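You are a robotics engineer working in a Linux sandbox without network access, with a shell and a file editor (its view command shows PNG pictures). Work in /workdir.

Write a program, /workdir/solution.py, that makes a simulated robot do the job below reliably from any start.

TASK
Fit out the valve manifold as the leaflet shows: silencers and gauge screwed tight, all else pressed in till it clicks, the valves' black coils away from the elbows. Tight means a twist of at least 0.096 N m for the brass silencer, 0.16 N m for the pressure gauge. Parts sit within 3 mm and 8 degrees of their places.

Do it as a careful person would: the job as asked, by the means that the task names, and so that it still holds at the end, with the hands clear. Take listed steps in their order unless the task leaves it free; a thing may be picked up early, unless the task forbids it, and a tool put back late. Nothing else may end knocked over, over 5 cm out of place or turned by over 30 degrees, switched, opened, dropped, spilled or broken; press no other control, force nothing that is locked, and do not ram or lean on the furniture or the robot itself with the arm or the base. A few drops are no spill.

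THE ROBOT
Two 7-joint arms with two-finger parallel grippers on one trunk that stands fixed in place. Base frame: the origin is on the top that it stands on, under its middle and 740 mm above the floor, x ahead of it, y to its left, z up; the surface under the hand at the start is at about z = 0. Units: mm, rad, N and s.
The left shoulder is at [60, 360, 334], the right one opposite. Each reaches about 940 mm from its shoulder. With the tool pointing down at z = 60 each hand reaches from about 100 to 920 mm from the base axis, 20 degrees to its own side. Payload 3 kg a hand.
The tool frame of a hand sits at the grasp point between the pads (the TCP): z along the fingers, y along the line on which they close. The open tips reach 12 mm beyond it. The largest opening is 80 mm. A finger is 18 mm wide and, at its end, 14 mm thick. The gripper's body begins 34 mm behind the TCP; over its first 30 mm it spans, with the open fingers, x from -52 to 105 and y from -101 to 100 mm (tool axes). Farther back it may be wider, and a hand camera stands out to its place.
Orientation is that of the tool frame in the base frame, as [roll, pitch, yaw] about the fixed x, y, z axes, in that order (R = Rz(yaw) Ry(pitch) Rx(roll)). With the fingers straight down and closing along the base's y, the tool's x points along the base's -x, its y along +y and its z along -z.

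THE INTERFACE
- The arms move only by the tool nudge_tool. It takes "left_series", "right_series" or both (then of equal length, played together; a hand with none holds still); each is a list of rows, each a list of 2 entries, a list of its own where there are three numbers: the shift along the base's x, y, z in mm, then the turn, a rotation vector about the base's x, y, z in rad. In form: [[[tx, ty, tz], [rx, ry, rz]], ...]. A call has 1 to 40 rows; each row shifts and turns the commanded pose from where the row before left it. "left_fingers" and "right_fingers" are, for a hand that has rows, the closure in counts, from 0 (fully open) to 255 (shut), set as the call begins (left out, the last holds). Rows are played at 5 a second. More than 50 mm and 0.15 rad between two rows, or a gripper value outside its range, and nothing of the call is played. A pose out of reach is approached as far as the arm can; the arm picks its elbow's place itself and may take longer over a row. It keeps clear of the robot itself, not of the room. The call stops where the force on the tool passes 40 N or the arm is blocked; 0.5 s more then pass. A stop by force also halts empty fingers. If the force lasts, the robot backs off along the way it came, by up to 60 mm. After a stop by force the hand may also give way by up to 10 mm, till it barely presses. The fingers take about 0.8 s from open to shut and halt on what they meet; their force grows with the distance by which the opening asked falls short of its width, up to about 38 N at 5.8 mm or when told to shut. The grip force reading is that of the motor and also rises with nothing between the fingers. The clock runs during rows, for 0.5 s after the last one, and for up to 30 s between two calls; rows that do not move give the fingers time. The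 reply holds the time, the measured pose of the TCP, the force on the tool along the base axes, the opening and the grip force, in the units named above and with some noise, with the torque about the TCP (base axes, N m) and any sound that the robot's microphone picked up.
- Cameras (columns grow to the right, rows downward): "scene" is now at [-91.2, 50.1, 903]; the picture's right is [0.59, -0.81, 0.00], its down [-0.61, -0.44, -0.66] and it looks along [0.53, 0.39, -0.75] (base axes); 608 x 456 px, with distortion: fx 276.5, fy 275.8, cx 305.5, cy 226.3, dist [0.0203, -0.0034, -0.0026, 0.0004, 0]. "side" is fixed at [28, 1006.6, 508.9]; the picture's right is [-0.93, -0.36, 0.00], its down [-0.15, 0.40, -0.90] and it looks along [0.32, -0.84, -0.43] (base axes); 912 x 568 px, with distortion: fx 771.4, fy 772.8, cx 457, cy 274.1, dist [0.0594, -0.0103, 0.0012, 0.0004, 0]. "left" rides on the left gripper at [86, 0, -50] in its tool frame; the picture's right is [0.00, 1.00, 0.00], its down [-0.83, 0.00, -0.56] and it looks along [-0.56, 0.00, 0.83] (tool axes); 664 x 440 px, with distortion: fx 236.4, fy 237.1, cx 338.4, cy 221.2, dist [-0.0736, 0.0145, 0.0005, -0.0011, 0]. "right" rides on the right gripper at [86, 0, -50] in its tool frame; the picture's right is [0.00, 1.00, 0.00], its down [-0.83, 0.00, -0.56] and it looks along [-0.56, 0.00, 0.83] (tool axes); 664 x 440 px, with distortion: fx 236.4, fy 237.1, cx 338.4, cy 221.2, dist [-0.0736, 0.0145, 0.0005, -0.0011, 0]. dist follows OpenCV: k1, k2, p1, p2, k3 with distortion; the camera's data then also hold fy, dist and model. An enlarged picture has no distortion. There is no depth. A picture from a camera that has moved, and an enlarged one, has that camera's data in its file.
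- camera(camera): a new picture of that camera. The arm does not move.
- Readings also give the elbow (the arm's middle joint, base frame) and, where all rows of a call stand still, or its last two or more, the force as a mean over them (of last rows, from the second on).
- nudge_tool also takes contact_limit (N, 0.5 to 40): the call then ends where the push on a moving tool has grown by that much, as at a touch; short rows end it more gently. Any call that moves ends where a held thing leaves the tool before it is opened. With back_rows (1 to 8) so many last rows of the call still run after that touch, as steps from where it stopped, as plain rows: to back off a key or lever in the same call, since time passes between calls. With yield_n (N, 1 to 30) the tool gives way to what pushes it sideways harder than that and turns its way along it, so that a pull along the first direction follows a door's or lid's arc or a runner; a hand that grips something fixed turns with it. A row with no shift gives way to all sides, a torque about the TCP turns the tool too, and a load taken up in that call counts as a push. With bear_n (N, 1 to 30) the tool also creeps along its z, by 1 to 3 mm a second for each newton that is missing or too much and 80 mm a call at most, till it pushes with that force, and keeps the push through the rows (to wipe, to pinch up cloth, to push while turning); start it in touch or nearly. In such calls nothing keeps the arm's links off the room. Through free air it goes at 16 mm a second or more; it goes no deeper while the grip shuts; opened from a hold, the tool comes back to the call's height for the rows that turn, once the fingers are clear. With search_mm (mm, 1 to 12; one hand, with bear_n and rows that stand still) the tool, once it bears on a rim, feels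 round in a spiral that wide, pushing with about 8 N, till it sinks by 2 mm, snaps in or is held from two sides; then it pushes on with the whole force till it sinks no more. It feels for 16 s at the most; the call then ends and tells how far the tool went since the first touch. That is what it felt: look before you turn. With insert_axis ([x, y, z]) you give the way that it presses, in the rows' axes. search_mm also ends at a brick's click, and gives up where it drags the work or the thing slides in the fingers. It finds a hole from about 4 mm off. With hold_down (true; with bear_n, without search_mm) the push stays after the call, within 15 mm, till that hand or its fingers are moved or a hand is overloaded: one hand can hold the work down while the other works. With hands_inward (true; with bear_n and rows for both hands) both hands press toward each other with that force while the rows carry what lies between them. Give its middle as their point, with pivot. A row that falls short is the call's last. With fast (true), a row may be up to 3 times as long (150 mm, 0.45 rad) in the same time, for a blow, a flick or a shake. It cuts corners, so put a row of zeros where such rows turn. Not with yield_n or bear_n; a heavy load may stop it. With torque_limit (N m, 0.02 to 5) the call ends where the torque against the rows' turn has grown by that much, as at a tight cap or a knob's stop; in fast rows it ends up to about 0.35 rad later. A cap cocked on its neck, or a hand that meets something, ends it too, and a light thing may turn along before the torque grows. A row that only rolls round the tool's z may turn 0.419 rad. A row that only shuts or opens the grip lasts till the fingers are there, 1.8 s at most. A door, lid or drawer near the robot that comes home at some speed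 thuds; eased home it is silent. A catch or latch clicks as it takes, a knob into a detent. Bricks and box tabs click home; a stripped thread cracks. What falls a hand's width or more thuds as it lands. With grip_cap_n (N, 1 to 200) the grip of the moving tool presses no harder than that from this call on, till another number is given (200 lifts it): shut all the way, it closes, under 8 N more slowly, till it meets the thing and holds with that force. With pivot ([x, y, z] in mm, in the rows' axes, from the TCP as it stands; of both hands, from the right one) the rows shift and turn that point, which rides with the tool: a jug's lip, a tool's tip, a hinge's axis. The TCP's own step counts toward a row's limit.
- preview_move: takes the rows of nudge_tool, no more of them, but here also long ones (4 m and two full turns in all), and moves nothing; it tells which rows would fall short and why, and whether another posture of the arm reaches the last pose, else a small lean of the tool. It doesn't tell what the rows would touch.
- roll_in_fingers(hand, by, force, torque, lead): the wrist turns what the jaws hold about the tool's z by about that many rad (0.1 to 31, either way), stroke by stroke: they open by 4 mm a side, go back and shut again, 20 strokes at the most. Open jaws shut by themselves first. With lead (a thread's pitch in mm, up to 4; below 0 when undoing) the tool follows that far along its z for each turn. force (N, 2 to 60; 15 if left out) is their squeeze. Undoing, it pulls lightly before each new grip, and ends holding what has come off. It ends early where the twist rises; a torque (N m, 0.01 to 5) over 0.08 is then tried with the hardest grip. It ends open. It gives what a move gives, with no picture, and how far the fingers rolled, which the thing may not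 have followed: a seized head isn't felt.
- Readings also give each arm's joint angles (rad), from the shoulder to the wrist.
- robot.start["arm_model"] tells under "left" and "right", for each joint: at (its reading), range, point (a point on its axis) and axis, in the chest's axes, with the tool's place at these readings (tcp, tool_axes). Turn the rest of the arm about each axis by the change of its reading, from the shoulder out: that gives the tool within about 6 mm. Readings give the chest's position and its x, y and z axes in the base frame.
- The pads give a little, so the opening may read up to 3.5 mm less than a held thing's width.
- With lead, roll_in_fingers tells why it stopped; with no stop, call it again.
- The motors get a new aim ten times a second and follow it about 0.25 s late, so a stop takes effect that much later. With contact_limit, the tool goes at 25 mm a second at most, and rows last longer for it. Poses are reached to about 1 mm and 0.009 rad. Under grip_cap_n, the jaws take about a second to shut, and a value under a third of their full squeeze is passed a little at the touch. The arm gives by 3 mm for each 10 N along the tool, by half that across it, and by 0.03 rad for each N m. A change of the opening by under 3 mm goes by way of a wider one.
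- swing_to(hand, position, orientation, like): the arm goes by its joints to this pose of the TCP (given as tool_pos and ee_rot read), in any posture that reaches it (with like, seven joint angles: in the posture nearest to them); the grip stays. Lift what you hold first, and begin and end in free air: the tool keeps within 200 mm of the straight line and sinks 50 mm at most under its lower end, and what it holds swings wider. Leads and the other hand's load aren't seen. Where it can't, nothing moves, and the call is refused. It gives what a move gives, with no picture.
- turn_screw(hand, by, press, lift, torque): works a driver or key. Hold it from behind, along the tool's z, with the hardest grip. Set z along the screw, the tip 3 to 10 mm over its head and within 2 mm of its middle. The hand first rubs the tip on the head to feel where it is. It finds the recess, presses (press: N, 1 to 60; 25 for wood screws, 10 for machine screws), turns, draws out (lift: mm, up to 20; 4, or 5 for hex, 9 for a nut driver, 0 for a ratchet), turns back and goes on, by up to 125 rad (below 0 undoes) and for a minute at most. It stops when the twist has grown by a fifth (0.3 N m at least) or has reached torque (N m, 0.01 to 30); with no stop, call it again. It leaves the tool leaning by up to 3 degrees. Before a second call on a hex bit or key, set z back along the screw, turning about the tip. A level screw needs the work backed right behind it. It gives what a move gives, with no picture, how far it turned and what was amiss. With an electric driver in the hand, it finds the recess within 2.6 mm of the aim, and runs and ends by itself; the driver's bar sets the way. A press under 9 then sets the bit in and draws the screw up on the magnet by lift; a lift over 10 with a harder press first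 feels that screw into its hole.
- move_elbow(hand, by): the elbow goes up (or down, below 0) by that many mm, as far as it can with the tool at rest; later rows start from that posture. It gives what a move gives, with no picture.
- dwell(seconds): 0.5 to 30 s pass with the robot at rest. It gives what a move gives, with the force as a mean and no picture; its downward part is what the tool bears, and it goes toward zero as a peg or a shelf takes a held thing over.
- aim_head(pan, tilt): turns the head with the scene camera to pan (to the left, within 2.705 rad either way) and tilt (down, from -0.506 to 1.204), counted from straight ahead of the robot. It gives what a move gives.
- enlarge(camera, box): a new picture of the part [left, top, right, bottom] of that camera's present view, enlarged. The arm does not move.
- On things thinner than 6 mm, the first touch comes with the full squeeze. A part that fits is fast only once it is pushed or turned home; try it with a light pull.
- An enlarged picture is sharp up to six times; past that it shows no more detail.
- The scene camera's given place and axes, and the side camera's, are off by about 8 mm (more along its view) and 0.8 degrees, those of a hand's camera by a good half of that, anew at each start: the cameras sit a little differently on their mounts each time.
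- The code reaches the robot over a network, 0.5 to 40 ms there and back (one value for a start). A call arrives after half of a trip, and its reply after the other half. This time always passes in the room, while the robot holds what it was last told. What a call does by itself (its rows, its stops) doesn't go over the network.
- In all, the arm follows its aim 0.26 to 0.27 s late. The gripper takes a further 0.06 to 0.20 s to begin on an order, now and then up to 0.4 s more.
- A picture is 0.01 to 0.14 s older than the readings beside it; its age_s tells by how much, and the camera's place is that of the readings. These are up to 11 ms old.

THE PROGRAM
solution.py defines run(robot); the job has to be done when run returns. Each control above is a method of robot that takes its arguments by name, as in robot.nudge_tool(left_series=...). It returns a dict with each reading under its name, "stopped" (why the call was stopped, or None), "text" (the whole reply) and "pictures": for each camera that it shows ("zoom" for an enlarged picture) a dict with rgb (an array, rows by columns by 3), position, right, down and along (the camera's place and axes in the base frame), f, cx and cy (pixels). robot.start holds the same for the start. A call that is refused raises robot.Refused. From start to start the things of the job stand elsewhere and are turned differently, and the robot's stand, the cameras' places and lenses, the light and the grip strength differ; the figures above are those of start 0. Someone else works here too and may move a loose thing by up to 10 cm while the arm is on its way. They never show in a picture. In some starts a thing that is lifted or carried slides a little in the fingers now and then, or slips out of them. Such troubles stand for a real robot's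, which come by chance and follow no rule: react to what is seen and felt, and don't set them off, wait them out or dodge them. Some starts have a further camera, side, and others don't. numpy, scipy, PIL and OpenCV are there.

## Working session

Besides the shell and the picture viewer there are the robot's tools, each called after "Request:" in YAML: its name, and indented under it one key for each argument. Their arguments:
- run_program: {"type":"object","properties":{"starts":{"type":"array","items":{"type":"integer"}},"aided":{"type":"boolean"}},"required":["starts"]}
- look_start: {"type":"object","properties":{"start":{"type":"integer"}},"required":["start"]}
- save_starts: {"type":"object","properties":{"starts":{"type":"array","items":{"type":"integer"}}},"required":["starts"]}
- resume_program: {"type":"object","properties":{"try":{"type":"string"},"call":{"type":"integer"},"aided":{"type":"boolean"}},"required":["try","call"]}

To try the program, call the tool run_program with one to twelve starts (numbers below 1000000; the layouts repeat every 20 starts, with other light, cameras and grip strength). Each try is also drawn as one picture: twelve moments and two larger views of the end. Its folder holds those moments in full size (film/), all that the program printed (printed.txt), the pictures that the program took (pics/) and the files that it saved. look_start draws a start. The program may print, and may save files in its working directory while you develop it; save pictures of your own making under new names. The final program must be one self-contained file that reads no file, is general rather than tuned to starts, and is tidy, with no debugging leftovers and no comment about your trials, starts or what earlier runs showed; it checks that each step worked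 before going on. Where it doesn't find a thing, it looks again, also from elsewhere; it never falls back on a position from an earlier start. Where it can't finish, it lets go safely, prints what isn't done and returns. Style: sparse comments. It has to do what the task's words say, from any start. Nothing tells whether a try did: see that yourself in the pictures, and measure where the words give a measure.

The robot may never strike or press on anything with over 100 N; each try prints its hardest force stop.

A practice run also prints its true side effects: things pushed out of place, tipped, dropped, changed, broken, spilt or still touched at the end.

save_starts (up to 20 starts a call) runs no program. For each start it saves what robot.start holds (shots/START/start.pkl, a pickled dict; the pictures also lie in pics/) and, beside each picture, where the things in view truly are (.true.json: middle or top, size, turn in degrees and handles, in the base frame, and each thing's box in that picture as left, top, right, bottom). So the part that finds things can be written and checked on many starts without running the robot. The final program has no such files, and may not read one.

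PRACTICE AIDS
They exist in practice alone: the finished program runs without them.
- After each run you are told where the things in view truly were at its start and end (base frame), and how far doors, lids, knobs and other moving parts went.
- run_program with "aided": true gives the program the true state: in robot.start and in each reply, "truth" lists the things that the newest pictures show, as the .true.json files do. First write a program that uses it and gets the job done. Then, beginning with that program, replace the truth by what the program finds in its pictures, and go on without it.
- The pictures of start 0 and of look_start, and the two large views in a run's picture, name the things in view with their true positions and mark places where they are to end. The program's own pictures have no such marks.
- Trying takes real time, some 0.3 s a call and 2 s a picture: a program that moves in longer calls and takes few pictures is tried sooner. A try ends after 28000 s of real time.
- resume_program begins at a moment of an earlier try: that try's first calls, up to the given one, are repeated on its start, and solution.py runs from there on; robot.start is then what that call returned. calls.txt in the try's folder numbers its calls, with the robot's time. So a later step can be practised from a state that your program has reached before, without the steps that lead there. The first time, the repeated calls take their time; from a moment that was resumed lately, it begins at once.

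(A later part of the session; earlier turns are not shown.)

```bash
cd /workdir && ls -la . src && wc -l src/*.py && cat src/a_geo.py src/b_arm.py
```

```text
.:
total 125040
drwxr-xr-x  8 agent agent     4096 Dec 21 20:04 .
drwxr-xr-x 22 root  root      4096 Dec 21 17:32 ..
-rw-r--r--  1 agent agent  8097227 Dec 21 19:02 D.pkl
-rwxr-xr-x  1 agent agent      118 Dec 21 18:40 b.sh
-rw-r--r--  1 agent agent     1451 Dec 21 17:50 cal0.py
-rw-r--r--  1 agent agent     2377 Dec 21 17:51 cal1.py
-rw-r--r--  1 agent agent      896 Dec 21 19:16 cal10.py
-rw-r--r--  1 agent agent      727 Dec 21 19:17 cal11.py
-rw-r--r--  1 agent agent      766 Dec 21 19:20 cal12.py
-rw-r--r--  1 agent agent     3882 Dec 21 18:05 cal2.py
-rw-r--r--  1 agent agent      666 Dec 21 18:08 cal3.py
-rw-r--r--  1 agent agent      543 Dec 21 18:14 cal4.py
-rw-r--r--  1 agent agent      800 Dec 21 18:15 cal5.py
-rw-r--r--  1 agent agent     1297 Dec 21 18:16 cal6.py
-rw-r--r--  1 agent agent      409 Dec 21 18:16 cal7.py
-rw-r--r--  1 agent agent      840 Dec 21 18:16 cal8.py
-rw-r--r--  1 agent agent     1086 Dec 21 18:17 cal9.py
-rw-r--r--  1 agent agent 11520212 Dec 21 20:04 clut20.pkl
-rw-r--r--  1 agent agent 11520212 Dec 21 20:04 clut21.pkl
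-rw-r--r--  1 agent agent 11520212 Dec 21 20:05 clut22.pkl
-rw-r--r--  1 agent agent 11520212 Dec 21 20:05 clut25.pkl
-rw-r--r--  1 agent agent 11520212 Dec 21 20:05 clut28.pkl
-rw-r--r--  1 agent agent 11520212 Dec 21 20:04 clut29.pkl
-rw-r--r--  1 agent agent 11520212 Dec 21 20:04 clut32.pkl
-rw-r--r--  1 agent agent 11520212 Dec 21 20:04 clut33.pkl
-rw-r--r--  1 agent agent 11520212 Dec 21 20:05 clut34.pkl
-rw-r--r--  1 agent agent 11520212 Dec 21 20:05 clut37.pkl
-rw-r--r--  1 agent agent     1730 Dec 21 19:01 col0.py
-rw-r--r--  1 agent agent     1175 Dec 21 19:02 col1.py
-rw-r--r--  1 agent agent  4216743 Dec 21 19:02 cols.pkl
-rw-r--r--  1 agent agent     1613 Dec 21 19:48 det0.py
-rw-r--r--  1 agent agent     1475 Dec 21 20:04 det1.py
-rw-r--r--  1 agent agent      852 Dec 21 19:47 det2.py
-rw-r--r--  1 agent agent     1696 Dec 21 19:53 det3.py
-rw-r--r--  1 agent agent      694 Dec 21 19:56 det4.py
-rw-r--r--  1 agent agent     2249 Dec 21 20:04 devlib.py
-rw-r--r--  1 agent agent      903 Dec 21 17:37 dump.py
-rw-r--r--  1 agent agent     2650 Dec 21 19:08 found0.pkl
-rw-r--r--  1 agent agent     2650 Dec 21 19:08 found12.pkl
-rw-r--r--  1 agent agent     2470 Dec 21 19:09 found13.pkl
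-rw-r--r--  1 agent agent     2650 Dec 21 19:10 found14.pkl
-rw-r--r--  1 agent agent     2650 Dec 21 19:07 found2.pkl
-rw-r--r--  1 agent agent     2650 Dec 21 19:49 found20.pkl
-rw-r--r--  1 agent agent     2650 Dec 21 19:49 found21.pkl
-rw-r--r--  1 agent agent     2650 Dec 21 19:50 found22.pkl
-rw-r--r--  1 agent agent     2650 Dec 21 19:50 found25.pkl
-rw-r--r--  1 agent agent     2650 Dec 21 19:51 found28.pkl
-rw-r--r--  1 agent agent     2650 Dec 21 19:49 found29.pkl
-rw-r--r--  1 agent agent     2650 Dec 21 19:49 found32.pkl
-rw-r--r--  1 agent agent     2650 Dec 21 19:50 found33.pkl
-rw-r--r--  1 agent agent     2650 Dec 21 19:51 found34.pkl
-rw-r--r--  1 agent agent     2650 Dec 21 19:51 found37.pkl
-rw-r--r--  1 agent agent     2650 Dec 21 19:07 found5.pkl
-rw-r--r--  1 agent agent     2650 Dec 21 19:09 found8.pkl
-rw-r--r--  1 agent agent     2470 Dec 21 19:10 found9.pkl
-rw-r--r--  1 agent agent     2661 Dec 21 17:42 kin.py
-rw-r--r--  1 agent agent     1612 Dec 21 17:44 kin0.py
-rw-r--r--  1 agent agent     2583 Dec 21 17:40 lib0.py
-rw-r--r--  1 agent agent     1549 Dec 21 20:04 load.py
-rw-r--r--  1 agent agent      457 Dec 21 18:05 m006.pkl
-rw-r--r--  1 agent agent      571 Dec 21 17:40 m1.py
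-rw-r--r--  1 agent agent     2817 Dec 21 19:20 m10.py
-rw-r--r--  1 agent agent     1621 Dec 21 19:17 m11.py
-rw-r--r--  1 agent agent     1899 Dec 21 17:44 m2.py
-rw-r--r--  1 agent agent      724 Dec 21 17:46 m2h.py
-rw-r--r--  1 agent agent     1820 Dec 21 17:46 m3.py
-rw-r--r--  1 agent agent     1933 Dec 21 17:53 m4.py
-rw-r--r--  1 agent agent     2296 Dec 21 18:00 m5.py
-rw-r--r--  1 agent agent     1850 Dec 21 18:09 m6.py
-rw-r--r--  1 agent agent     3310 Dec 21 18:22 m7.py
-rw-r--r--  1 agent agent     1605 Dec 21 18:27 m8.py
-rw-r--r--  1 agent agent     4504 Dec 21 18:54 m9.py
-rw-r--r--  1 agent agent      727 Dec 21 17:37 mont.py
-rw-r--r--  1 agent agent     2004 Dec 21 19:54 near20.pkl
-rw-r--r--  1 agent agent     2004 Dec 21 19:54 near21.pkl
-rw-r--r--  1 agent agent     2004 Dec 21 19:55 near22.pkl
-rw-r--r--  1 agent agent     2004 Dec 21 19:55 near25.pkl
-rw-r--r--  1 agent agent     2004 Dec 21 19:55 near28.pkl
-rw-r--r--  1 agent agent     2004 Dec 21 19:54 near29.pkl
-rw-r--r--  1 agent agent     2004 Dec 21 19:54 near32.pkl
-rw-r--r--  1 agent agent     2004 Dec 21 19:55 near33.pkl
-rw-r--r--  1 agent agent     2004 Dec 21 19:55 near34.pkl
-rw-r--r--  1 agent agent     2004 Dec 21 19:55 near37.pkl
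-rw-r--r--  1 agent agent      264 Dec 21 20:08 o1.txt
-rw-r--r--  1 agent agent      340 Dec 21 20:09 o2.txt
-rw-r--r--  1 agent agent      151 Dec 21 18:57 p0.py
-rw-r--r--  1 agent agent      493 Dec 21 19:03 p1.py
-rw-r--r--  1 agent agent      605 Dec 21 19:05 p2.py
drwxr-xr-x  2 agent agent     4096 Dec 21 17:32 pics
-rw-r--r--  1 agent agent     1912 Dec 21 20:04 plan0.py
-rw-r--r--  1 agent agent    31878 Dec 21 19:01 prep.pkl
-rw-r--r--  1 agent agent      502 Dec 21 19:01 prep.py
-rw-r--r--  1 agent agent      695 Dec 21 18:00 raw.py
drwxr-xr-x 37 agent agent     4096 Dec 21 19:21 runs
-rw-r--r--  1 agent agent     2423 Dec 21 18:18 shape.py
-rw-r--r--  1 agent agent     1978 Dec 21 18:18 shape2.py
drwxr-xr-x 22 agent agent     4096 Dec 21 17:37 shots
-rw-r--r--  1 agent agent    55273 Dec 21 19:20 solution.py
drwxr-xr-x  2 agent agent     4096 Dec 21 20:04 src
drwxr-xr-x  3 agent agent     4096 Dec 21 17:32 start0
-rw-r--r--  1 agent agent     1291 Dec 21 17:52 t1.py
-rw-r--r--  1 agent agent      829 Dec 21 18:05 t2.py
-rw-r--r--  1 agent agent      342 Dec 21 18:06 t3.py
-rw-r--r--  1 agent agent      127 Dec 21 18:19 t4.py
-rw-r--r--  1 agent agent     1017 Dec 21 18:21 t5.py
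-rw-r--r--  1 agent agent     1263 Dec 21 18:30 t6.py
-rw-r--r--  1 agent agent      622 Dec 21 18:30 t7.py
-rw-r--r--  1 agent agent     1716 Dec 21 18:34 t8.py
-rw-r--r--  1 agent agent     1099 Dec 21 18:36 t9.py
-rw-r--r--  1 agent agent     1345 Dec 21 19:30 tru.py
-rwxr-xr-x  1 agent agent      125 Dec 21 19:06 two.sh
drwxr-xr-x  2 agent agent     4096 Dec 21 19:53 v

src:
total 112
drwxr-xr-x 2 agent agent  4096 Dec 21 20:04 .
drwxr-xr-x 8 agent agent  4096 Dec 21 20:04 ..
-rw-r--r-- 1 agent agent  4102 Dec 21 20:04 a_geo.py
-rw-r--r-- 1 agent agent  6731 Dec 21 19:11 b_arm.py
-rw-r--r-- 1 agent agent 14801 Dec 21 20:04 c_rig.py
-rw-r--r-- 1 agent agent  7025 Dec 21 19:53 d0_things.py
-rw-r--r-- 1 agent agent  3319 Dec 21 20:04 da_kinds.py
-rw-r--r-- 1 agent agent  2990 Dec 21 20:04 db_world.py
-rw-r--r-- 1 agent agent  4614 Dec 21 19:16 e_cal.py
-rw-r--r-- 1 agent agent 16402 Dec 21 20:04 f_find.py
-rw-r--r-- 1 agent agent  9673 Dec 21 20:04 g_world.py
-rw-r--r-- 1 agent agent 16259 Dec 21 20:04 h_plan.py
  132 src/a_geo.py
  133 src/b_arm.py
  288 src/c_rig.py
  133 src/d0_things.py
   59 src/da_kinds.py
   62 src/db_world.py
   90 src/e_cal.py
  306 src/f_find.py
  192 src/g_world.py
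  296 src/h_plan.py
 1691 total
"""Fits out the valve manifold in the leaflet's order.

The hand cameras are calibrated on the manifold's holes and the parts are found by fitting solid
models to the pictures. A part that lies is set upright by passing it from hand to hand.
"""
import collections
import contextlib
import functools
import itertools

import cv2
import numpy as np
from scipy import ndimage
from scipy.optimize import least_squares
from scipy.sparse.csgraph import dijkstra
from scipy.spatial import ConvexHull, cKDTree
from scipy.spatial.transform import Rotation

HANDS = ("left", "right")
OTHER = {"left": "right", "right": "left"}
X, Y, Z = np.eye(3)
RNG = np.random.default_rng(1)


class Trouble(Exception):
    """A step did not work; the caller may try again."""


class Hopeless(Exception):
    """The job cannot be finished."""


# ---------------------------------------------------------------- geometry

def unit(v):
    v = np.asarray(v, float)
    return v / np.maximum(np.linalg.norm(v, axis=-1, keepdims=True), 1e-12)


def turn(axis, degrees):
    return Rotation.from_rotvec(unit(axis) * np.radians(degrees)).as_matrix()


def rotvec(R):
    return Rotation.from_matrix(R).as_rotvec()


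def pose(p=(0, 0, 0), R=np.eye(3)):
    p, R = np.asarray(p, float), np.asarray(R, float)
    T = np.zeros(np.broadcast_shapes(p.shape[:-1], R.shape[:-2]) + (4, 4))
    T[..., :3, :3], T[..., :3, 3], T[..., 3, 3] = R, p, 1
    return T


def inverse(T):
    R = np.swapaxes(T[..., :3, :3], -1, -2)
    return pose(-(R @ T[..., :3, 3:])[..., 0], R)


def apply(T, points):
    return points @ np.swapaxes(T[..., :3, :3], -1, -2) + T[..., None, :3, 3]


def shifted(T, by):
    return pose(T[..., :3, 3] + by, T[..., :3, :3])


def stepped(T, step):
    """T shifted by step[:3] and turned about its own origin by step[3:], both in base axes."""
    return pose(T[:3, 3] + step[..., :3], Rotation.from_rotvec(step[..., 3:]).as_matrix() @ T[:3, :3])


def difference(A, B):
    return np.r_[B[:3, 3] - A[:3, 3], rotvec(B[:3, :3] @ A[:3, :3].T)]


def gap(A, B):
    """Distance in mm and angle in degrees between two poses."""
    d = difference(A, B)
    return np.linalg.norm(d[:3]), np.degrees(np.linalg.norm(d[3:]))


def pointing_down(yaw):
    return turn(Z, yaw) @ np.diag([-1.0, 1, -1])


def direction(azimuth, tilt):
    return turn(Z, azimuth) @ turn(Y, tilt) @ Z


def angle_about(axis, a, b):
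    return np.arctan2(np.cross(a, b) @ axis, (a * b).sum(-1) - (a @ axis) * (b @ axis))


def two_turns(u, v, a, b):
    """The angles about u and, before that, about v, square to it, that take each a to b; with their rows."""
    square = (a * a).sum(1) - (b @ u) ** 2 - (a @ v) ** 2
    k = np.flatnonzero(square > 0)
    side = np.r_[np.sqrt(square[k]), -np.sqrt(square[k])]
    k = np.r_[k, k]
    between = np.c_[b[k] @ u, a[k] @ v, side] @ [u, v, np.cross(u, v)]
    return k, angle_about(u, between, b[k]), angle_about(v, a[k], between)


def distances(a, b):
    """Between all points of a (..., n, 3) and of b (..., m, 3)."""
    squares = (a * a).sum(-1)[..., None] + (b * b).sum(-1)[..., None, :] - 2 * a @ np.swapaxes(b, -1, -2)
    return np.sqrt(np.maximum(squares, 0))


def box_distance(points, boxes):
    """Least signed distance of points (..., n, 3) to axis-parallel boxes (m, 2, 3)."""
    least = np.full(points.shape[:-2], np.inf)
    if points.shape[-2] == 0:
        return least
    for low, high in np.asarray(boxes, points.dtype):
        d = np.maximum(low - points, points - high)
        out = np.maximum(d, 0)
        deepest = np.maximum(np.maximum(d[..., 0], d[..., 1]), d[..., 2])
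        d = np.sqrt(np.einsum("...k,...k", out, out)) + np.minimum(deepest, 0)
        least = np.minimum(least, d.min(-1))
    return least


def box_skin(boxes, spacing):
    skins = []
    for low, high in np.asarray(boxes, float):
        axes = [np.linspace(a, b, int(np.ceil((b - a) / spacing)) + 1) for a, b in zip(low, high)]
        grid = np.stack(np.meshgrid(*axes), -1).reshape(-1, 3)
        skins.append(grid[((grid == low) | (grid == high)).any(1)])
    return np.vstack(skins)


# ---------------------------------------------------------------- the robot's own shape and reach

CAMERA = pose([86, 0, -50], np.array([[0, 1, 0], [-0.8269, 0, -0.5624], [-0.5624, 0, 0.8269]]).T)
PALM = np.array([[[-21, -97, -60], [21, 97, -34]],
                 [[-14, -103, -100], [14, 103, -38]],
                 [[-29, -92, -105], [29, 92, -60]],
                 [[-53, -18, -85], [-20, 18, -43]],
                 [[67, -17, -92], [117, 17, -44]],
                 [[20, -10, -112], [86, 10, -60]],
                 [[-45, -45, -165], [45, 45, -105]],
                 [[-36, -92, -148], [36, 90, -105]]], float)
PALM_SKIN = box_skin(PALM, 25)

# Spheres that cover the right arm with all joints at zero: link, centre from the shoulder, radius.
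SPHERES = np.array([
    (0, 0, 0, -300, 78), (0, 0, 0, -250, 74), (0, 0, 0, -200, 66), (0, 0, 0, -155, 62),
    (1, 0, 0, -110, 64), (1, 0, -25, -60, 62), (1, 0, 25, -60, 62), (1, 0, -68, 0, 60), (1, 0, 68, 0, 60),
    (1, 0, 0, 0, 60), (2, 0, 0, 100, 70), (2, 0, 0, 190, 62),
    (3, 20, 0, 260, 70), (3, 82, -52, 316, 62), (3, 82, 52, 316, 62),
    (4, 0, 0, 400, 70), (4, 0, 0, 480, 62), (5, 0, 20, 530, 60),
    (5, 0, 75, 580, 45), (5, 0, 80, 640, 42), (5, 0, 70, 700, 56),
    (6, 0, 0, 700, 54), (6, -45, 0, 700, 50), (6, -88, 0, 655, 48), (6, -88, 0, 720, 48)], float)
LINK, RADIUS = SPHERES[:, 0].astype(int), SPHERES[:, 4]


def fingers(opening):
    h = opening / 2
    one = np.array([[[-9, h, -6], [9, h + 14.5, 12]],
                    [[-10.7, h + 8, -14], [10.7, h + 22, -6]],
                    [[-10.7, h + 9, -34], [10.7, h + 27, -14]]])
    other = one.copy()
    other[:, :, 1] = -one[:, ::-1, 1]
    return np.vstack([one, other])


@functools.lru_cache(maxsize=None)
def hand_skin(opening, spacing):
    """Points all over a hand, more widely spaced farther from the fingers."""
    parts = (fingers(opening), 1), (PALM[[0, 1, 3, 4]], 2), (PALM[[2, 5, 6, 7]], 5)
    return np.vstack([box_skin(boxes, min(spacing * k, 20)) for boxes, k in parts]).astype(np.float32)


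class Arm:
    """Seven joints: the first three meet in the shoulder, the fifth and sixth in the wrist."""

    def __init__(self, model, chest):
        self.at = np.array(model["at"])
        self.low, self.high = np.array(model["range"]).T
        self.points = np.array(model["point"]) + chest
        self.axes = unit(model["axis"])
        self.tool = pose(np.array(model["tcp"]) + chest,
                         Rotation.from_matrix(np.array(model["tool_axes"]).T).as_matrix())
        self.shoulder, self.wrist = (
            self.points[j] + self.axes[j] * ((self.points[j + 1] - self.points[j]) @ self.axes[j]) for j in (0, 4))
        stretched = inverse(self.links(np.zeros((1, 7)))[0, LINK])
        mirror = [1, -np.sign(self.shoulder[1]), 1]
        self.centres = apply(stretched, (SPHERES[:, 1:4] * mirror + self.shoulder)[:, None])

    def joint(self, j, change):
        cross, change = np.cross(np.eye(3), self.axes[j]), change[:, None, None]
        R = np.eye(3) + np.sin(change) * cross + (1 - np.cos(change)) * (cross @ cross)
        return pose(self.points[j] - R @ self.points[j], R)

    def links(self, q):
        frames = [np.broadcast_to(np.eye(4), (len(q), 4, 4))]
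        for j in range(7):
            frames.append(frames[-1] @ self.joint(j, q[:, j] - self.at[j]))
        return np.stack(frames, 1)

    def tcp(self, q):
        return self.links(np.atleast_2d(q))[:, 7] @ self.tool

    def body(self, q):
        """Sphere centres and tool poses for joint angles (n, 7)."""
        frames = self.links(q)
        return apply(frames[:, LINK], self.centres)[:, :, 0], frames[:, 7] @ self.tool

    def slack(self, q):
        return np.minimum(q - self.low, self.high - q)

    def awkwardness(self, q):
        tight = np.maximum(0.45 - self.slack(q), 0)
        straight = np.maximum(0.9 - q[..., 3], 0)
        return 0.8 * q[..., 2] ** 2 + 10 * ((tight ** 2).sum(-1) + straight ** 2) + 0.25 * np.abs(q[..., 4])

    def solve(self, T, last):
        """All postures for tool poses T with the last joint's angles: the pose's index and the joints."""
        def moved(U, point):
            return apply(U, point[None])[:, 0]

        forearm = T @ inverse(self.tool) @ self.joint(6, self.at[6] - last)
        upper, lower = np.cross(self.axes[3], [self.shoulder, self.wrist] - self.points[3])
        span = ((moved(forearm, self.wrist) - self.shoulder) ** 2).sum(1)
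        cosine = (upper @ upper + lower @ lower - span) / 2 / np.linalg.norm(upper) / np.linalg.norm(lower)
        index = np.flatnonzero(np.abs(cosine) < 1)
        folded = angle_about(self.axes[3], lower, upper)
        elbow = folded - np.sign(folded) * np.arccos(cosine[index])
        k, q5, q6 = two_turns(self.axes[4], self.axes[5], moved(inverse(forearm[index]), self.shoulder) - self.wrist,
                              moved(self.joint(3, -elbow), self.shoulder) - self.wrist)
        index, rest = index[k], np.c_[elbow[k], q5, q6]
        R = (forearm[index] @ inverse(self.joint(3, elbow[k]) @ self.joint(4, q5) @ self.joint(5, q6)))[:, :3, :3]
        k, q1, q2 = two_turns(self.axes[0], self.axes[1], np.tile(self.axes[2], (len(R), 1)), R @ self.axes[2])
        left = np.swapaxes((self.joint(0, q1) @ self.joint(1, q2))[:, :3, :3], 1, 2) @ R[k]
        q3 = angle_about(self.axes[2], self.axes[1], left @ self.axes[1])
        q = np.c_[q1, q2, q3, rest[k], last[index[k]] - self.at[6]] + self.at
        start = (self.low + self.high) / 2 - np.pi
        q = (q - start) % (2 * np.pi) + start
        good = self.slack(q).min(1) > 0.05
        return index[k][good], q[good]

    def postures(self, T):
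        last = np.linspace(self.low[6] + 0.1, self.high[6] - 0.1, 56)
        index, q = self.solve(np.repeat(T, len(last), 0), np.tile(last, len(T)))
        return index // len(last), q

    def follow(self, T, q):
        """For tool poses T, the postures nearest to the postures q; NaN where there is none."""
        changes = np.linspace(-0.3, 0.3, 7)
        index, found = self.solve(np.repeat(T, len(changes), 0), (q[:, 6:] + changes).ravel())
        index //= len(changes)
        way = np.linalg.norm(found - q[index], axis=1)
        order = np.argsort(-way)
        order = order[way[order] < 1.2]
        nearest = np.full(q.shape, np.nan)
        nearest[index[order]] = found[order]
        return nearest

    def self_clearance(self, centres, tools):
        near, far = LINK <= 2, LINK >= 5
        outer = np.concatenate([apply(tools, PALM_SKIN), centres[:, far]], 1)
        radii = np.r_[np.zeros(len(PALM_SKIN)), RADIUS[far]]
        return (distances(centres[:, near], outer) - RADIUS[near, None] - radii).min((1, 2))
```

```bash
cd /workdir && cat src/c_rig.py
```

```text
class View:
    """An enlarged picture of a hand camera."""

    def __init__(self, picture, hand, rig):
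        self.rgb, self.hand, self.tool, self.mounts = picture["rgb"], hand, rig.tool(hand), rig.mounts
        self.hands = [(rig.opening(h), rig.tool(h)) for h in HANDS]
        self.f, self.centre = picture["f"], np.array([picture["cx"], picture["cy"]])
        self.size = np.array(self.rgb.shape[1::-1])

    @property
    def pose(self):
        return self.tool @ self.mounts[self.hand]

    def smooth(self):
        return cv2.GaussianBlur(self.rgb.astype(np.float32), (0, 0), 0.8)

    def scale(self, point):
        """Pixels to the millimetre at a point."""
        return self.f / max((point - self.pose[:3, 3]) @ self.pose[:3, 2], 1)

    def project(self, points, T=None):
        T = self.pose if T is None else T
        local = (points - T[:3, 3]) @ T[:3, :3]
        return local[..., :2] / np.maximum(local[..., 2:], 1) * self.f + self.centre

    def rays(self, pixels, T=None):
        T = self.pose if T is None else T
        flat = (pixels - self.centre) / self.f
        return flat @ T[:3, :2].T + T[:3, 2]

    def on_plane(self, pixels, z, T=None):
        T = self.pose if T is None else T
        rays = self.rays(pixels, T)
        return T[:3, 3] + rays * (z - T[2, 3]) / np.minimum(rays[..., 2:], -1e-3)

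    def shows(self, pixels, border=0):
        return ((pixels >= border) & (pixels <= self.size - 1 - border)).all(-1)


class Rig:
    """The robot with its readings, its pictures and its ways round what stands on the bench."""

    MAST = np.linspace([20, 0, 0], [-100, 0, 900], 12)
    SIDE_WALL = -505

    def __init__(self, robot):
        self.robot, self.state = robot, robot.start
        chest = np.array(robot.start["chest position"])
        self.arms = {h: Arm(robot.start["arm_model"][h], chest) for h in HANDS}
        self.mounts = {h: CAMERA for h in HANDS}
        self.loads = {h: np.zeros((0, 3)) for h in HANDS}
        self.aims = {h: self.tool(h) for h in HANDS}
        self.furniture, self.floor, self.parked = None, None, {}

    def call(self, name, **arguments):
        try:
            reply = getattr(self.robot, name)(**arguments)
        except self.robot.Refused as refusal:
            raise Trouble(f"{name} was refused: {refusal}") from refusal
        TRUTH[0] = reply.get("truth")  # DEV
        if "left_tool_pos" in reply:
            self.state = reply
        return reply

    def tool(self, hand):
        return pose(self.state[hand + "_tool_pos"],
                    Rotation.from_euler("xyz", self.state[hand + "_ee_rot"]).as_matrix())

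    def joints(self, hand):
        return np.array(self.state[hand + "_joint angles"])

    def opening(self, hand):
        return self.state[hand + "_opening"]

    def force(self, hand):
        return np.array(self.state[hand + "_contact_force"])

    # ---- room for the arms

    def clearance(self, hand, q, other_q=None, at_work=False, hands_meet=False):
        """Free millimetres round the arm, beyond the margins, for each of the postures q.

        The things near a hand that is at work, and a hand that it meets, are checked more finely elsewhere.
        """
        arm = self.arms[hand]
        centres, tools = arm.body(q)
        points = apply(tools, np.vstack([hand_skin(round(self.opening(hand)), 20), self.loads[hand]]))
        balls, radii = centres[:, LINK >= 2], RADIUS[LINK >= 2]
        other_q = self.joints(OTHER[hand]) if other_q is None else other_q
        others, other_tool = (a[0] for a in self.arms[OTHER[hand]].body(other_q[None]))
        others, other_radii = np.vstack([others, self.MAST]), np.r_[RADIUS, np.full(len(self.MAST), 70)]
        other_hand = np.vstack([PALM, fingers(self.opening(OTHER[hand])), [[[-35, -35, -20], [35, 35, 45]]]])
        local = inverse(other_tool)
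        gaps = [arm.self_clearance(centres, tools) - 24,
                (balls[..., 2] - radii).min(1) - 75,
                (balls[..., 1] - radii).min(1) - self.SIDE_WALL,
                (self.furniture.query(balls, distance_upper_bound=150)[0] - radii).min(1) - 15,
                (distances(balls, others) - radii[:, None] - other_radii).min((1, 2)) - 22,
                (distances(points, others) - other_radii).min((1, 2)) - 26,
                (box_distance(apply(local, balls)[:, :, None], other_hand) - radii).min(1) - 26]
        if not at_work:
            gaps.append(self.floor.headroom(points) - 10)
        if not hands_meet:
            gaps.append(box_distance(apply(local, points), other_hand) - 15)
        return np.min(gaps, 0)

    def too_low(self, T, opening, load=np.zeros((0, 3))):
        """By how much a hand at T is under the height from which it can travel."""
        return 12 - self.floor.headroom(apply(T, np.vstack([hand_skin(round(opening), 20), load])))

    def route(self, hand, goal):
        """Postures that lead to the goal through free air."""
        arm, start = self.arms[hand], self.joints(hand)
        ends = np.minimum(self.clearance(hand, np.array([start, goal])) - 2, 0)

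        def passable(a, b):
            q = np.linspace(a, b, int(np.abs(b - a).max() / 0.035) + 3)
            away = np.abs(q[:, None] - [start, goal]).max(2)
            need = np.minimum(ends + 150 * away, 8).min(1)
            return all((self.clearance(hand, q[k::4]) >= need[k::4]).all() for k in (2, 0, 1, 3)
                       if len(q) > k)

        if passable(start, goal):
            return [goal]
        lifts = [(q, up * Z + out * unit((arm.tcp(q)[0, :3, 3] - arm.shoulder) * [1, 1, 0]))
                 for q in (start, goal) for up, out in ((40, 0), (100, 0), (200, 0), (20, 70), (80, 120))]
        q = arm.follow(np.array([shifted(arm.tcp(q)[0], by) for q, by in lifts]), np.array([q for q, _ in lifts]))
        q = np.vstack([start, q[np.isfinite(q[:, 0])]])
        nodes, known = np.vstack([start, goal, q[self.clearance(hand, q) > 5]]), {}
        for spread in (0.2, 0.35, 0.5, 0.7):
            q = start + RNG.random((60, 1)) * (goal - start) + RNG.normal(0, spread, (60, 7))
            q[:, 1] -= RNG.random(60) * 0.4
            q = np.clip(q, arm.low + 0.22, arm.high - 0.22)
            nodes = np.vstack([nodes, q[self.clearance(hand, q) > 20][:25]])
            cost = np.linalg.norm(nodes[:, None] - nodes, axis=2) + 0.4
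            for _ in range(60):
                for (i, j), free in known.items():
                    cost[i, j] = cost[j, i] = cost[i, j] if free else 0
                before = dijkstra(cost, indices=1, return_predecessors=True)[1]
                if before[0] < 0:
                    break
                path = [0]
                while path[-1] != 1:
                    path.append(before[path[-1]])
                for edge in zip(path, path[1:]):
                    if edge not in known:
                        known[edge] = passable(*nodes[list(edge)])
                    if not known[edge]:
                        break
                else:
                    return list(nodes[path[1:]])
        raise Trouble("no free way for the arm")

    def travel(self, hand, goal, T=None):
        """Brings the arm to the posture goal, whose tool pose is T."""
        low = self.too_low(self.tool(hand), self.opening(hand), self.loads[hand])
        if low > 5:
            self.nudge(hand, min(low, 90) * Z)
        for q in self.route(hand, goal):
            aim = T if T is not None and np.allclose(q, goal) else self.arms[hand].tcp(q)[0]
            reply = self.call("swing_to", hand=hand, position=aim[:3, 3].tolist(), like=q.tolist(),
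                              orientation=Rotation.from_matrix(aim[:3, :3]).as_euler("xyz").tolist())
            self.aims[hand] = self.tool(hand) if reply["stopped"] else aim
            dev = self.joints(hand) - q  # DEV
            if np.abs(dev).max() > 0.15: print("  swing dev", hand, q.round(2), dev.round(2))  # DEV
            if reply["stopped"]:
                raise Trouble(reply["stopped"])

    def choose(self, hand, poses, costs=0, margin=5, **options):
        """The handiest free posture for one of the tool poses: its index and joint angles."""
        arm = self.arms[hand]
        index, q = arm.postures(poses)
        if len(q):
            cost = (arm.awkwardness(q) + 0.35 * np.linalg.norm(q - self.joints(hand), axis=1)
                    + np.broadcast_to(costs, len(poses))[index])
            order = np.argsort(cost)
            for batch in np.array_split(order, len(order) // 24 + 1):
                free = batch[self.clearance(hand, q[batch], **options) > margin]
                if len(free):
                    return index[free[0]], q[free[0]]
        raise Trouble("no free posture")

    def reach(self, hand, path, other_q=None, **options):
        """A posture from which the arm can follow a short path of tool poses: its cost and joint angles."""
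        arm = self.arms[hand]
        other_q = self.parked[OTHER[hand]] if other_q is None else other_q
        q = arm.postures(path[0][None])[1][:, None]
        for T in path[1:]:
            q = q[np.isfinite(q[:, -1, 0])]
            if len(q):
                q = np.concatenate([q, arm.follow(np.tile(T, (len(q), 1, 1)), q[:, -1])[:, None]], 1)
        q = q[(arm.slack(q) > 0.1).all((1, 2))]
        costs = arm.awkwardness(q).max(1) + 2 * np.maximum(np.abs(q[:, -1] - q[:, 0]).max(1) - 0.5, 0)
        order = np.argsort(costs)
        for batch in (order[:4], order[4::3]):
            if len(batch):
                free = self.clearance(hand, q[batch].reshape(-1, 7), other_q, at_work=True, **options)
                free = free.reshape(len(batch), -1).min(1)
                total = np.where(free > 1, costs[batch] + np.maximum(15 - free, 0) / 10, np.inf)
                if np.isfinite(total.min()):
                    return total.min(), q[batch[total.argmin()], 0]
        return np.inf, None

    # ---- short straight moves

    def move(self, hand, T, speed=30, rest=0, **options):
        """Takes the tool straight to T at speed mm a row, and then rests for some rows."""
        step = difference(self.aims[hand], T)
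        n = int(np.ceil(max(np.linalg.norm(step[:3]) / speed, np.linalg.norm(step[3:]) / 0.12, 1e-6)))
        n = min(n, 40 - rest)
        rows = [(step / n).reshape(2, 3).tolist()] * n + [[[0, 0, 0], [0, 0, 0]]] * rest
        reply = self.call("nudge_tool", **{hand + "_series": rows}, **options)
        short = any("out of reach" in key for key in reply)
        self.aims[hand] = self.tool(hand) if reply["stopped"] or short or "bear_n" in options else T
        return reply

    def go(self, hand, T, **options):
        """A straight move that should meet nothing."""
        reply = self.move(hand, T, **options)
        if reply["stopped"] or gap(self.tool(hand), T)[0] > 4:
            raise Trouble(f"the hand did not get there: {reply['stopped']}")

    def set_fingers(self, hand, opening):
        self.nudge(hand, np.zeros(3), **{hand + "_fingers": int(np.clip(round(255 * (1 - opening / 80)), 0, 255))})

    def nudge(self, hand, by, **options):
        return self.move(hand, shifted(self.aims[hand], by), **options)

    # ---- pictures

    def picture(self, hand, point, width):
        """An enlarged picture that is about width mm wide round a point."""
        lens = self.robot.start["pictures"][hand]
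        size = np.array(lens["rgb"].shape[1::-1])
        local = apply(inverse(self.tool(hand) @ self.mounts[hand]), np.array([point], float))[0]
        flat = local[:2] / local[2]
        r2 = flat @ flat
        middle = flat * (1 + lens["dist"][0] * r2 + lens["dist"][1] * r2 ** 2) * lens["f"]
        half = size / 2 * np.clip(width * lens["f"] / local[2] / size[0], 1 / 6, 1)
        middle = np.clip(middle + [lens["cx"], lens["cy"]], half, size - half)
        return self.enlarge(hand, np.r_[middle - half, middle + half])

    def enlarge(self, hand, box):
        box = np.round(box).astype(int).tolist()
        zoom = self.call("enlarge", camera=hand, box=box)["pictures"]["zoom"]
        view = View(zoom, hand, self)
        keep(view, TAG[0], q=[self.joints(h) for h in HANDS], time=self.state["time"], truth=TRUTH[0])  # DEV
        return view

    def look(self, hand, point, eyes, width, costs=0, askew=0):
        """A picture of a point from one of the eyes; askew puts the point that far off the camera's axis."""
        turns = np.array([pointing_down(yaw) @ turn(Y, pitch) @ turn(X, roll)
                          for yaw in range(0, 360, 30) for pitch in (-25, 0, 25) for roll in (-25, 0, 25)])
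        costs = np.repeat(np.broadcast_to(costs, len(eyes)), len(turns))
        eyes, turns = np.repeat(eyes, len(turns), 0), np.tile(turns, (len(eyes), 1, 1))
        sight = ((point - eyes)[:, None] @ turns @ CAMERA[:3, :3])[:, 0]
        across, below = np.degrees(np.arctan2(sight[:, :2].T, sight[:, 2]))
        good = (np.abs(across - askew) < 20) & (below > -26) & (below < 3)
        poses = pose(eyes - turns @ CAMERA[:3, 3], turns)[good]
        i, q = self.choose(hand, poses, (costs + 1.5 * (1 + turns[:, 2, 2]) + np.abs(across - askew) / 60)[good], 10)
        self.travel(hand, q, poses[i])
        return self.picture(hand, point, width)

    def sweep(self, hand, eye, region):
        """Up to four pictures of a region of the bench from about the eye."""
        tried = list(itertools.product((0, 60, 120), (0, 180, 30, -30, 90, -90), (30, 15)))
        turns = np.array([pointing_down(yaw) @ turn(Y, pitch) for _, yaw, pitch in tried])
        poses = pose(eye + np.outer([out for out, _, _ in tried], X) - turns @ CAMERA[:3, 3], turns)
        costs = [out / 25 + 3 * abs(np.sin(np.radians(yaw))) + (pitch < 30) for out, yaw, pitch in tried]
        i, q = self.choose(hand, poses, costs, 10)
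        self.travel(hand, q, poses[i])
        lens = self.robot.start["pictures"][hand]
        whole, views = View(lens, hand, self), []
        for corner in itertools.product((0.14, 0.49), (0.02, 0.36)):
            covered = whole.on_plane((corner + RNG.random((200, 2)) * 0.37) * whole.size, 0)
            if ((covered > region[0]) & (covered < region[1]))[:, :2].all(1).mean() > 0.2:
                views.append(self.enlarge(hand, np.r_[corner, np.add(corner, 0.37)] * np.tile(whole.size, 2)))
        return views

    def park(self, hand):
        """Takes an arm up and out of the other's way."""
        if hand not in self.parked:
            spot = [420, -280 if hand == "right" else 640, 400]
            self.parked[hand] = self.choose(hand, np.array([pose(spot, pointing_down(a)) for a in (0, 45, -45)]))[1]
        if gap(self.tool(hand), self.arms[hand].tcp(self.parked[hand])[0])[0] > 30:
            self.travel(hand, self.parked[hand])
```

```bash
cd /workdir && cat src/d0_things.py src/da_kinds.py
```

```text
# ---------------------------------------------------------------- the things of the job

PLATE_HEIGHT = 26.0
STATIONS = (63, 27, -9, -45)
HOLES = np.array([[x, y, 0] for y in STATIONS for x in (-34, -1, 29)]
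                 + [[-26, 109, 0], [26, 109, 0], [0, -103, 0]], float)
BORES = np.array([4.2, 4.7, 3.2] * 4 + [5.1, 5.1, 6.7])
CHAMFER = [1.0, 1.2]


WAYS = np.array([direction(137.5 * i, np.degrees(np.arccos(1 - (i + 0.5) / 80))) for i in range(160)])

# Ranges of hue, of chroma and of lightness against the bench.
COLOURS = {"bench": (118, 170, 0.135, 0.34, -9, 9), "blue": (100, 140, 0.38, 9, -9, 9),
           "green": (185, 240, 0.3, 9, -9, 9), "brass": (276, 302, 0.3, 9, -9, 9),
           "orange": (299, 338, 0.5, 9, -9, 9), "red": (343, 376, 0.5, 9, -9, 9),
           "black": (0, 440, -1, 0.16, -9, -0.35), "dark": (0, 440, -1, 0.11, -9, -0.05),
           "grey": (0, 440, -1, 0.125, -1.1, 0.75), "metal": (0, 440, -1, 0.125, -1.1, 9),
           "cream": (0, 440, -1, 0.125, -0.7, 9), "paper": (0, 440, -1, 0.15, -0.5, 9),
           "robot": (0, 440, -1, 9, -9, 9)}
TINT = {name: number for number, name in enumerate(COLOURS)}
VIVID = [TINT[name] for name in ("green", "brass", "orange", "red")]


def ring(radius, z, n=24):
    angles = np.arange(n) * 2 * np.pi / n
    return np.c_[radius * np.cos(angles), radius * np.sin(angles), np.full(n, float(z))]


def rod(radius, low, high, bevels=(0, 0), n=24):
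    return np.unique(np.vstack([ring(radius - bevels[0], low, n), ring(radius, low + bevels[0], n),
                                ring(radius, high - bevels[1], n), ring(radius - bevels[1], high, n)]), axis=0)


def block(low, high, bevel=0.0):
    return np.unique([corner for axis in np.eye(3) for corner in itertools.product(
        *zip(low + bevel * (1 - axis), high - bevel * (1 - axis)))], axis=0)


class Solid:
    """Convex pieces, each of one colour, in the thing's own frame."""

    def __init__(self, *pieces):
        self.tints = np.array([TINT[colour] for colour, _ in pieces])
        self.corners = [corners for _, corners in pieces]
        self.planes = [np.unique(ConvexHull(c).equations.round(5), axis=0) for c in self.corners]
        self.hull = np.vstack(self.corners)
        self.low, self.high = self.hull.min(0), self.hull.max(0)
        self.middle, self.radius = (self.low + self.high) / 2, np.linalg.norm(self.high - self.low) / 2

    def depths(self, eyes, rays):
        """How many ray lengths ahead each piece is met."""
        met = []
        for planes in self.planes:
            slope = rays @ planes[:, :3].T + 1e-12
            t = -(eyes @ planes[:, :3].T + planes[:, 3]) / slope
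            enter, leave = np.where(slope < 0, t, -np.inf).max(-1), np.where(slope > 0, t, np.inf).min(-1)
            met.append(np.where((enter < leave) & (leave > 0), enter, np.inf))
        return np.array(met)

    def looks(self):
        """Seen from each of the WAYS: points on it and just round it, their colours, which lie round it, their area."""
        cell, count = self.radius / 22, 240
        grid = np.stack(np.meshgrid(*[np.arange(-28, 29) * cell] * 2), -1)
        looks = []
        for way in WAYS:
            across = unit(np.cross(way, [0.6, 0.8, 0.01]))
            eyes = self.middle + grid @ [across, np.cross(way, across)] + way * self.radius
            met = self.depths(eyes, -way)
            away, nearest = ndimage.distance_transform_edt(np.isinf(met.min(0)), return_indices=True)
            met = met[:, nearest[0], nearest[1]]
            chosen = np.argwhere(away < np.where(np.isin(self.tints[met.argmin(0)], VIVID), 4.5, 2.3))
            i, j = chosen[np.linspace(0, len(chosen) - 1, count).astype(int)].T
            met = met[:, i, j]
            looks.append((eyes[i, j] - met.min(0)[:, None] * way, self.tints[met.argmin(0)], away[i, j] > 0,
                          len(chosen) * cell ** 2 / count))
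        points, colours, outside, areas = (np.array(column) for column in zip(*looks))
        counts = np.bincount(colours.ravel())
        rarity = np.clip(np.sqrt(counts.max() / counts[colours]), 1, 3)
        # Shadows look black and much looks like metal.
        trust = np.select([colours == TINT["metal"], colours == TINT["black"]], [0.7, rarity * rarity / 3], rarity)
        return points, colours, outside, areas[:, None] * trust


def sample(image, pixels):
    flat = pixels.reshape(len(pixels), -1, 2).astype(np.float32)
    values = cv2.remap(image, flat, None, cv2.INTER_LINEAR, borderMode=cv2.BORDER_REPLICATE)
    return values.reshape(pixels.shape[:-1] + image.shape[2:])


def depths(solid, T, view, pixels):
    camera = inverse(T) @ view.pose
    return solid.depths(camera[:3, 3], view.rays(pixels, camera))


def outline(solid, T, view, spacing):
    """Points on the visible rims of a solid, their outward normals in the picture, and their pieces."""
    points, normals, pieces = [], [], []
    for k, corners in enumerate(solid.corners):
        pixels = view.project(apply(T, corners))
        hull = cv2.convexHull(pixels.astype(np.float32), returnPoints=False)[:, 0]
        hull = np.r_[hull, hull[0]]
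        edges = np.diff(pixels[hull], axis=0)
        way = np.r_[0, np.cumsum(np.linalg.norm(edges, axis=1))]
        at = np.arange(spacing / 2, min(way[-1], 1500 * spacing), spacing)
        points.append(np.transpose([np.interp(at, way, c) for c in corners[hull].T]))
        normals.append(unit(edges[np.searchsorted(way, at) - 1])[:, ::-1] * [1, -1])
        pieces.append(np.full(len(at), k))
    points, normals, pieces = np.vstack(points), np.vstack(normals), np.concatenate(pieces)
    pixels = view.project(apply(T, points))
    both = np.array([pixels - normals, pixels + 1.5 * normals])
    inner, outer = np.moveaxis(depths(solid, T, view, both), 1, 0)
    near = inner[pieces, np.arange(len(pieces))]
    alike = np.isfinite(outer.min(0)) & (solid.tints[outer.argmin(0)] == solid.tints[pieces])
    shown = view.shows(pixels, 4) & np.isfinite(near) & (near <= inner.min(0) + 0.05) & ~alike
    return points[shown], normals[shown], pieces[shown]


def find_edges(view, pixels, normals, reach):
    """Where, along each normal and within about reach pixels, the colour changes, and how surely."""
    steps = np.arange(-2 * reach - 2, 2 * reach + 2.1, 0.5)
    profile = np.log(sample(view.smooth, pixels[:, None] + steps[:, None] * normals[:, None]) + 14)
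    light = profile.mean(2, keepdims=True)
    change = np.linalg.norm(np.gradient(profile - 0.72 * light, axis=1), axis=2) * 2
    merit = change * np.exp(-0.5 * (steps / reach) ** 2)
    peak = (change >= np.roll(change, 1, 1)) & (change > np.roll(change, -1, 1))
    k = np.clip((merit * peak).argmax(1), 1, len(steps) - 2)
    a, b, c = (change[np.arange(len(k)), k + i] for i in (-1, 0, 1))
    offsets = steps[k] + np.clip(0.25 * (a - c) / np.minimum(a - 2 * b + c, -1e-6), -0.5, 0.5)
    return offsets, np.clip((b - 0.008) / 0.03, 0, 1) * (np.abs(offsets) < 2 * reach)


class Kind(Solid):
    """A sort of part. Its origin lies on its seat, z points up from there and x towards a valve's coil.

    A hold is the axis that the fingers close along (None round a shaft), the box between them, and a cost.
    """

    def __init__(self, name, pieces, holds, repeat=360, torque=0.0, cues=(0,)):
        super().__init__(*pieces)
        self.name, self.holds, self.repeat, self.torque, self.cues = name, holds, repeat, torque, cues
        self.stem = -self.low[2]
        self.skin = np.vstack([corners[::len(corners) // 24 + 1] for corners in self.corners])

    def centre(self, T):
        return T[:3, 3] + T[:3, :3] @ self.middle


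def shaft(radius, low, high, cost=0.0):
    return None, [-radius, -radius, low], [radius, radius, high], cost


def module(name, height, pieces, upright_hold):
    pins = [("metal", rod(4.5, -12, 0, (1, 0))), ("metal", rod(3, -12, 0, (1, 0)) + 30 * X)]
    body = [-13, -9, 0], [43, 9, height]
    return Kind(name, pieces + pins, [(Y, *body, 0), (X, *body, 0.4), upright_hold])


def valve(colour):
    return module(colour + " valve", 34, [(colour, block([-13, -9, 0], [23, 9, 34], 0.6)),
                                          ("black", block([23, -9, 0], [43, 9, 42], 0.8))],
                  (Z, [-5, -5, -12], [5, 5, 34.5], 3))


BLUE, ORANGE, GREEN = valve("blue"), valve("orange"), valve("green")
BLANK = module("blanking module", 18, [("cream", block([-13, -9, 0], [43, 9, 18], 0.6)),
                                       ("black", block([34.5, -9.1, 17], [38.5, 9.1, 18.1]))],
               (Z, [7, -9, 0], [24.5, 9, 18], 1.5))
SILENCER = Kind("silencer", [("brass", rod(9, 7.5, 37, (0, 1.5))), ("brass", rod(10.4, 0, 7.5, (0.3, 0.3), 6)),
                             ("brass", rod(4.8, -9, 0, (0.7, 0)))],
                [shaft(9, 8, 36), shaft(10.4, 0, 8, 0.8)], repeat=60, torque=0.096)
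GAUGE = Kind("gauge", [("black", rod(21, 12, 34, (2, 2), 48)), ("brass", rod(9.25, 0, 12, (0.3, 0), 6)),
                       ("brass", rod(6.5, -9, 0, (0.7, 0))), ("paper", rod(18.4, 33, 34.1, n=48))],
             [shaft(21, 14, 32), shaft(9.25, 0, 12, 1.5)], repeat=60, torque=0.16, cues=(0, 3))
ELBOW = Kind("elbow", [("grey", rod(7, 0, 24, (0.3, 2))), ("grey", rod(4, -14, 0, (1, 0))),
                       ("grey", rod(6.1, 0, 13) @ turn(Y, 90) + 16 * Z),
                       ("blue", rod(6.1, 13, 15.5, (0.3, 0.3)) @ turn(Y, 90) + 16 * Z)],
             [shaft(7, 0, 22), shaft(4, -13, 0, 1.5), (X, [-15.5, -5, 11], [7, 5, 21], 1)], cues=(0, 3))
PLUG = Kind("plug", [("red", rod(7, 0, 18)), ("red", rod(8, 18, 22, (0.3, 1))), ("red", rod(4, -12, 0, (1, 0)))],
            [shaft(7, 0, 18), shaft(8, 8, 22), shaft(4, -11, 0, 1.5)], repeat=1)
KINDS = (SILENCER, GAUGE, BLUE, ORANGE, BLANK, GREEN, ELBOW, PLUG)

# The leaflet's steps: what goes into which hole.
STEPS = [(SILENCER, 12), (SILENCER, 13), (GAUGE, 14), (BLUE, 1), (ORANGE, 4), (BLANK, 7), (GREEN, 10),
         (ELBOW, 0), (ELBOW, 3), (ELBOW, 9), (PLUG, 6)]

MANIFOLD = Solid(("metal", block([-48, -130, -26], [48, 130, 0], 1)), ("metal", block([-11, -146, -26], [11, 146, -18])))
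HOLDER = Solid(("dark", block([-42, -108, 0], [42, 108, 20], 1)))
LEAFLET = Solid(("paper", np.array([[x, y, z] for y in (-210, 210) for x, z in ((0, 0), (193, 0), (193, 265))], float)))
```

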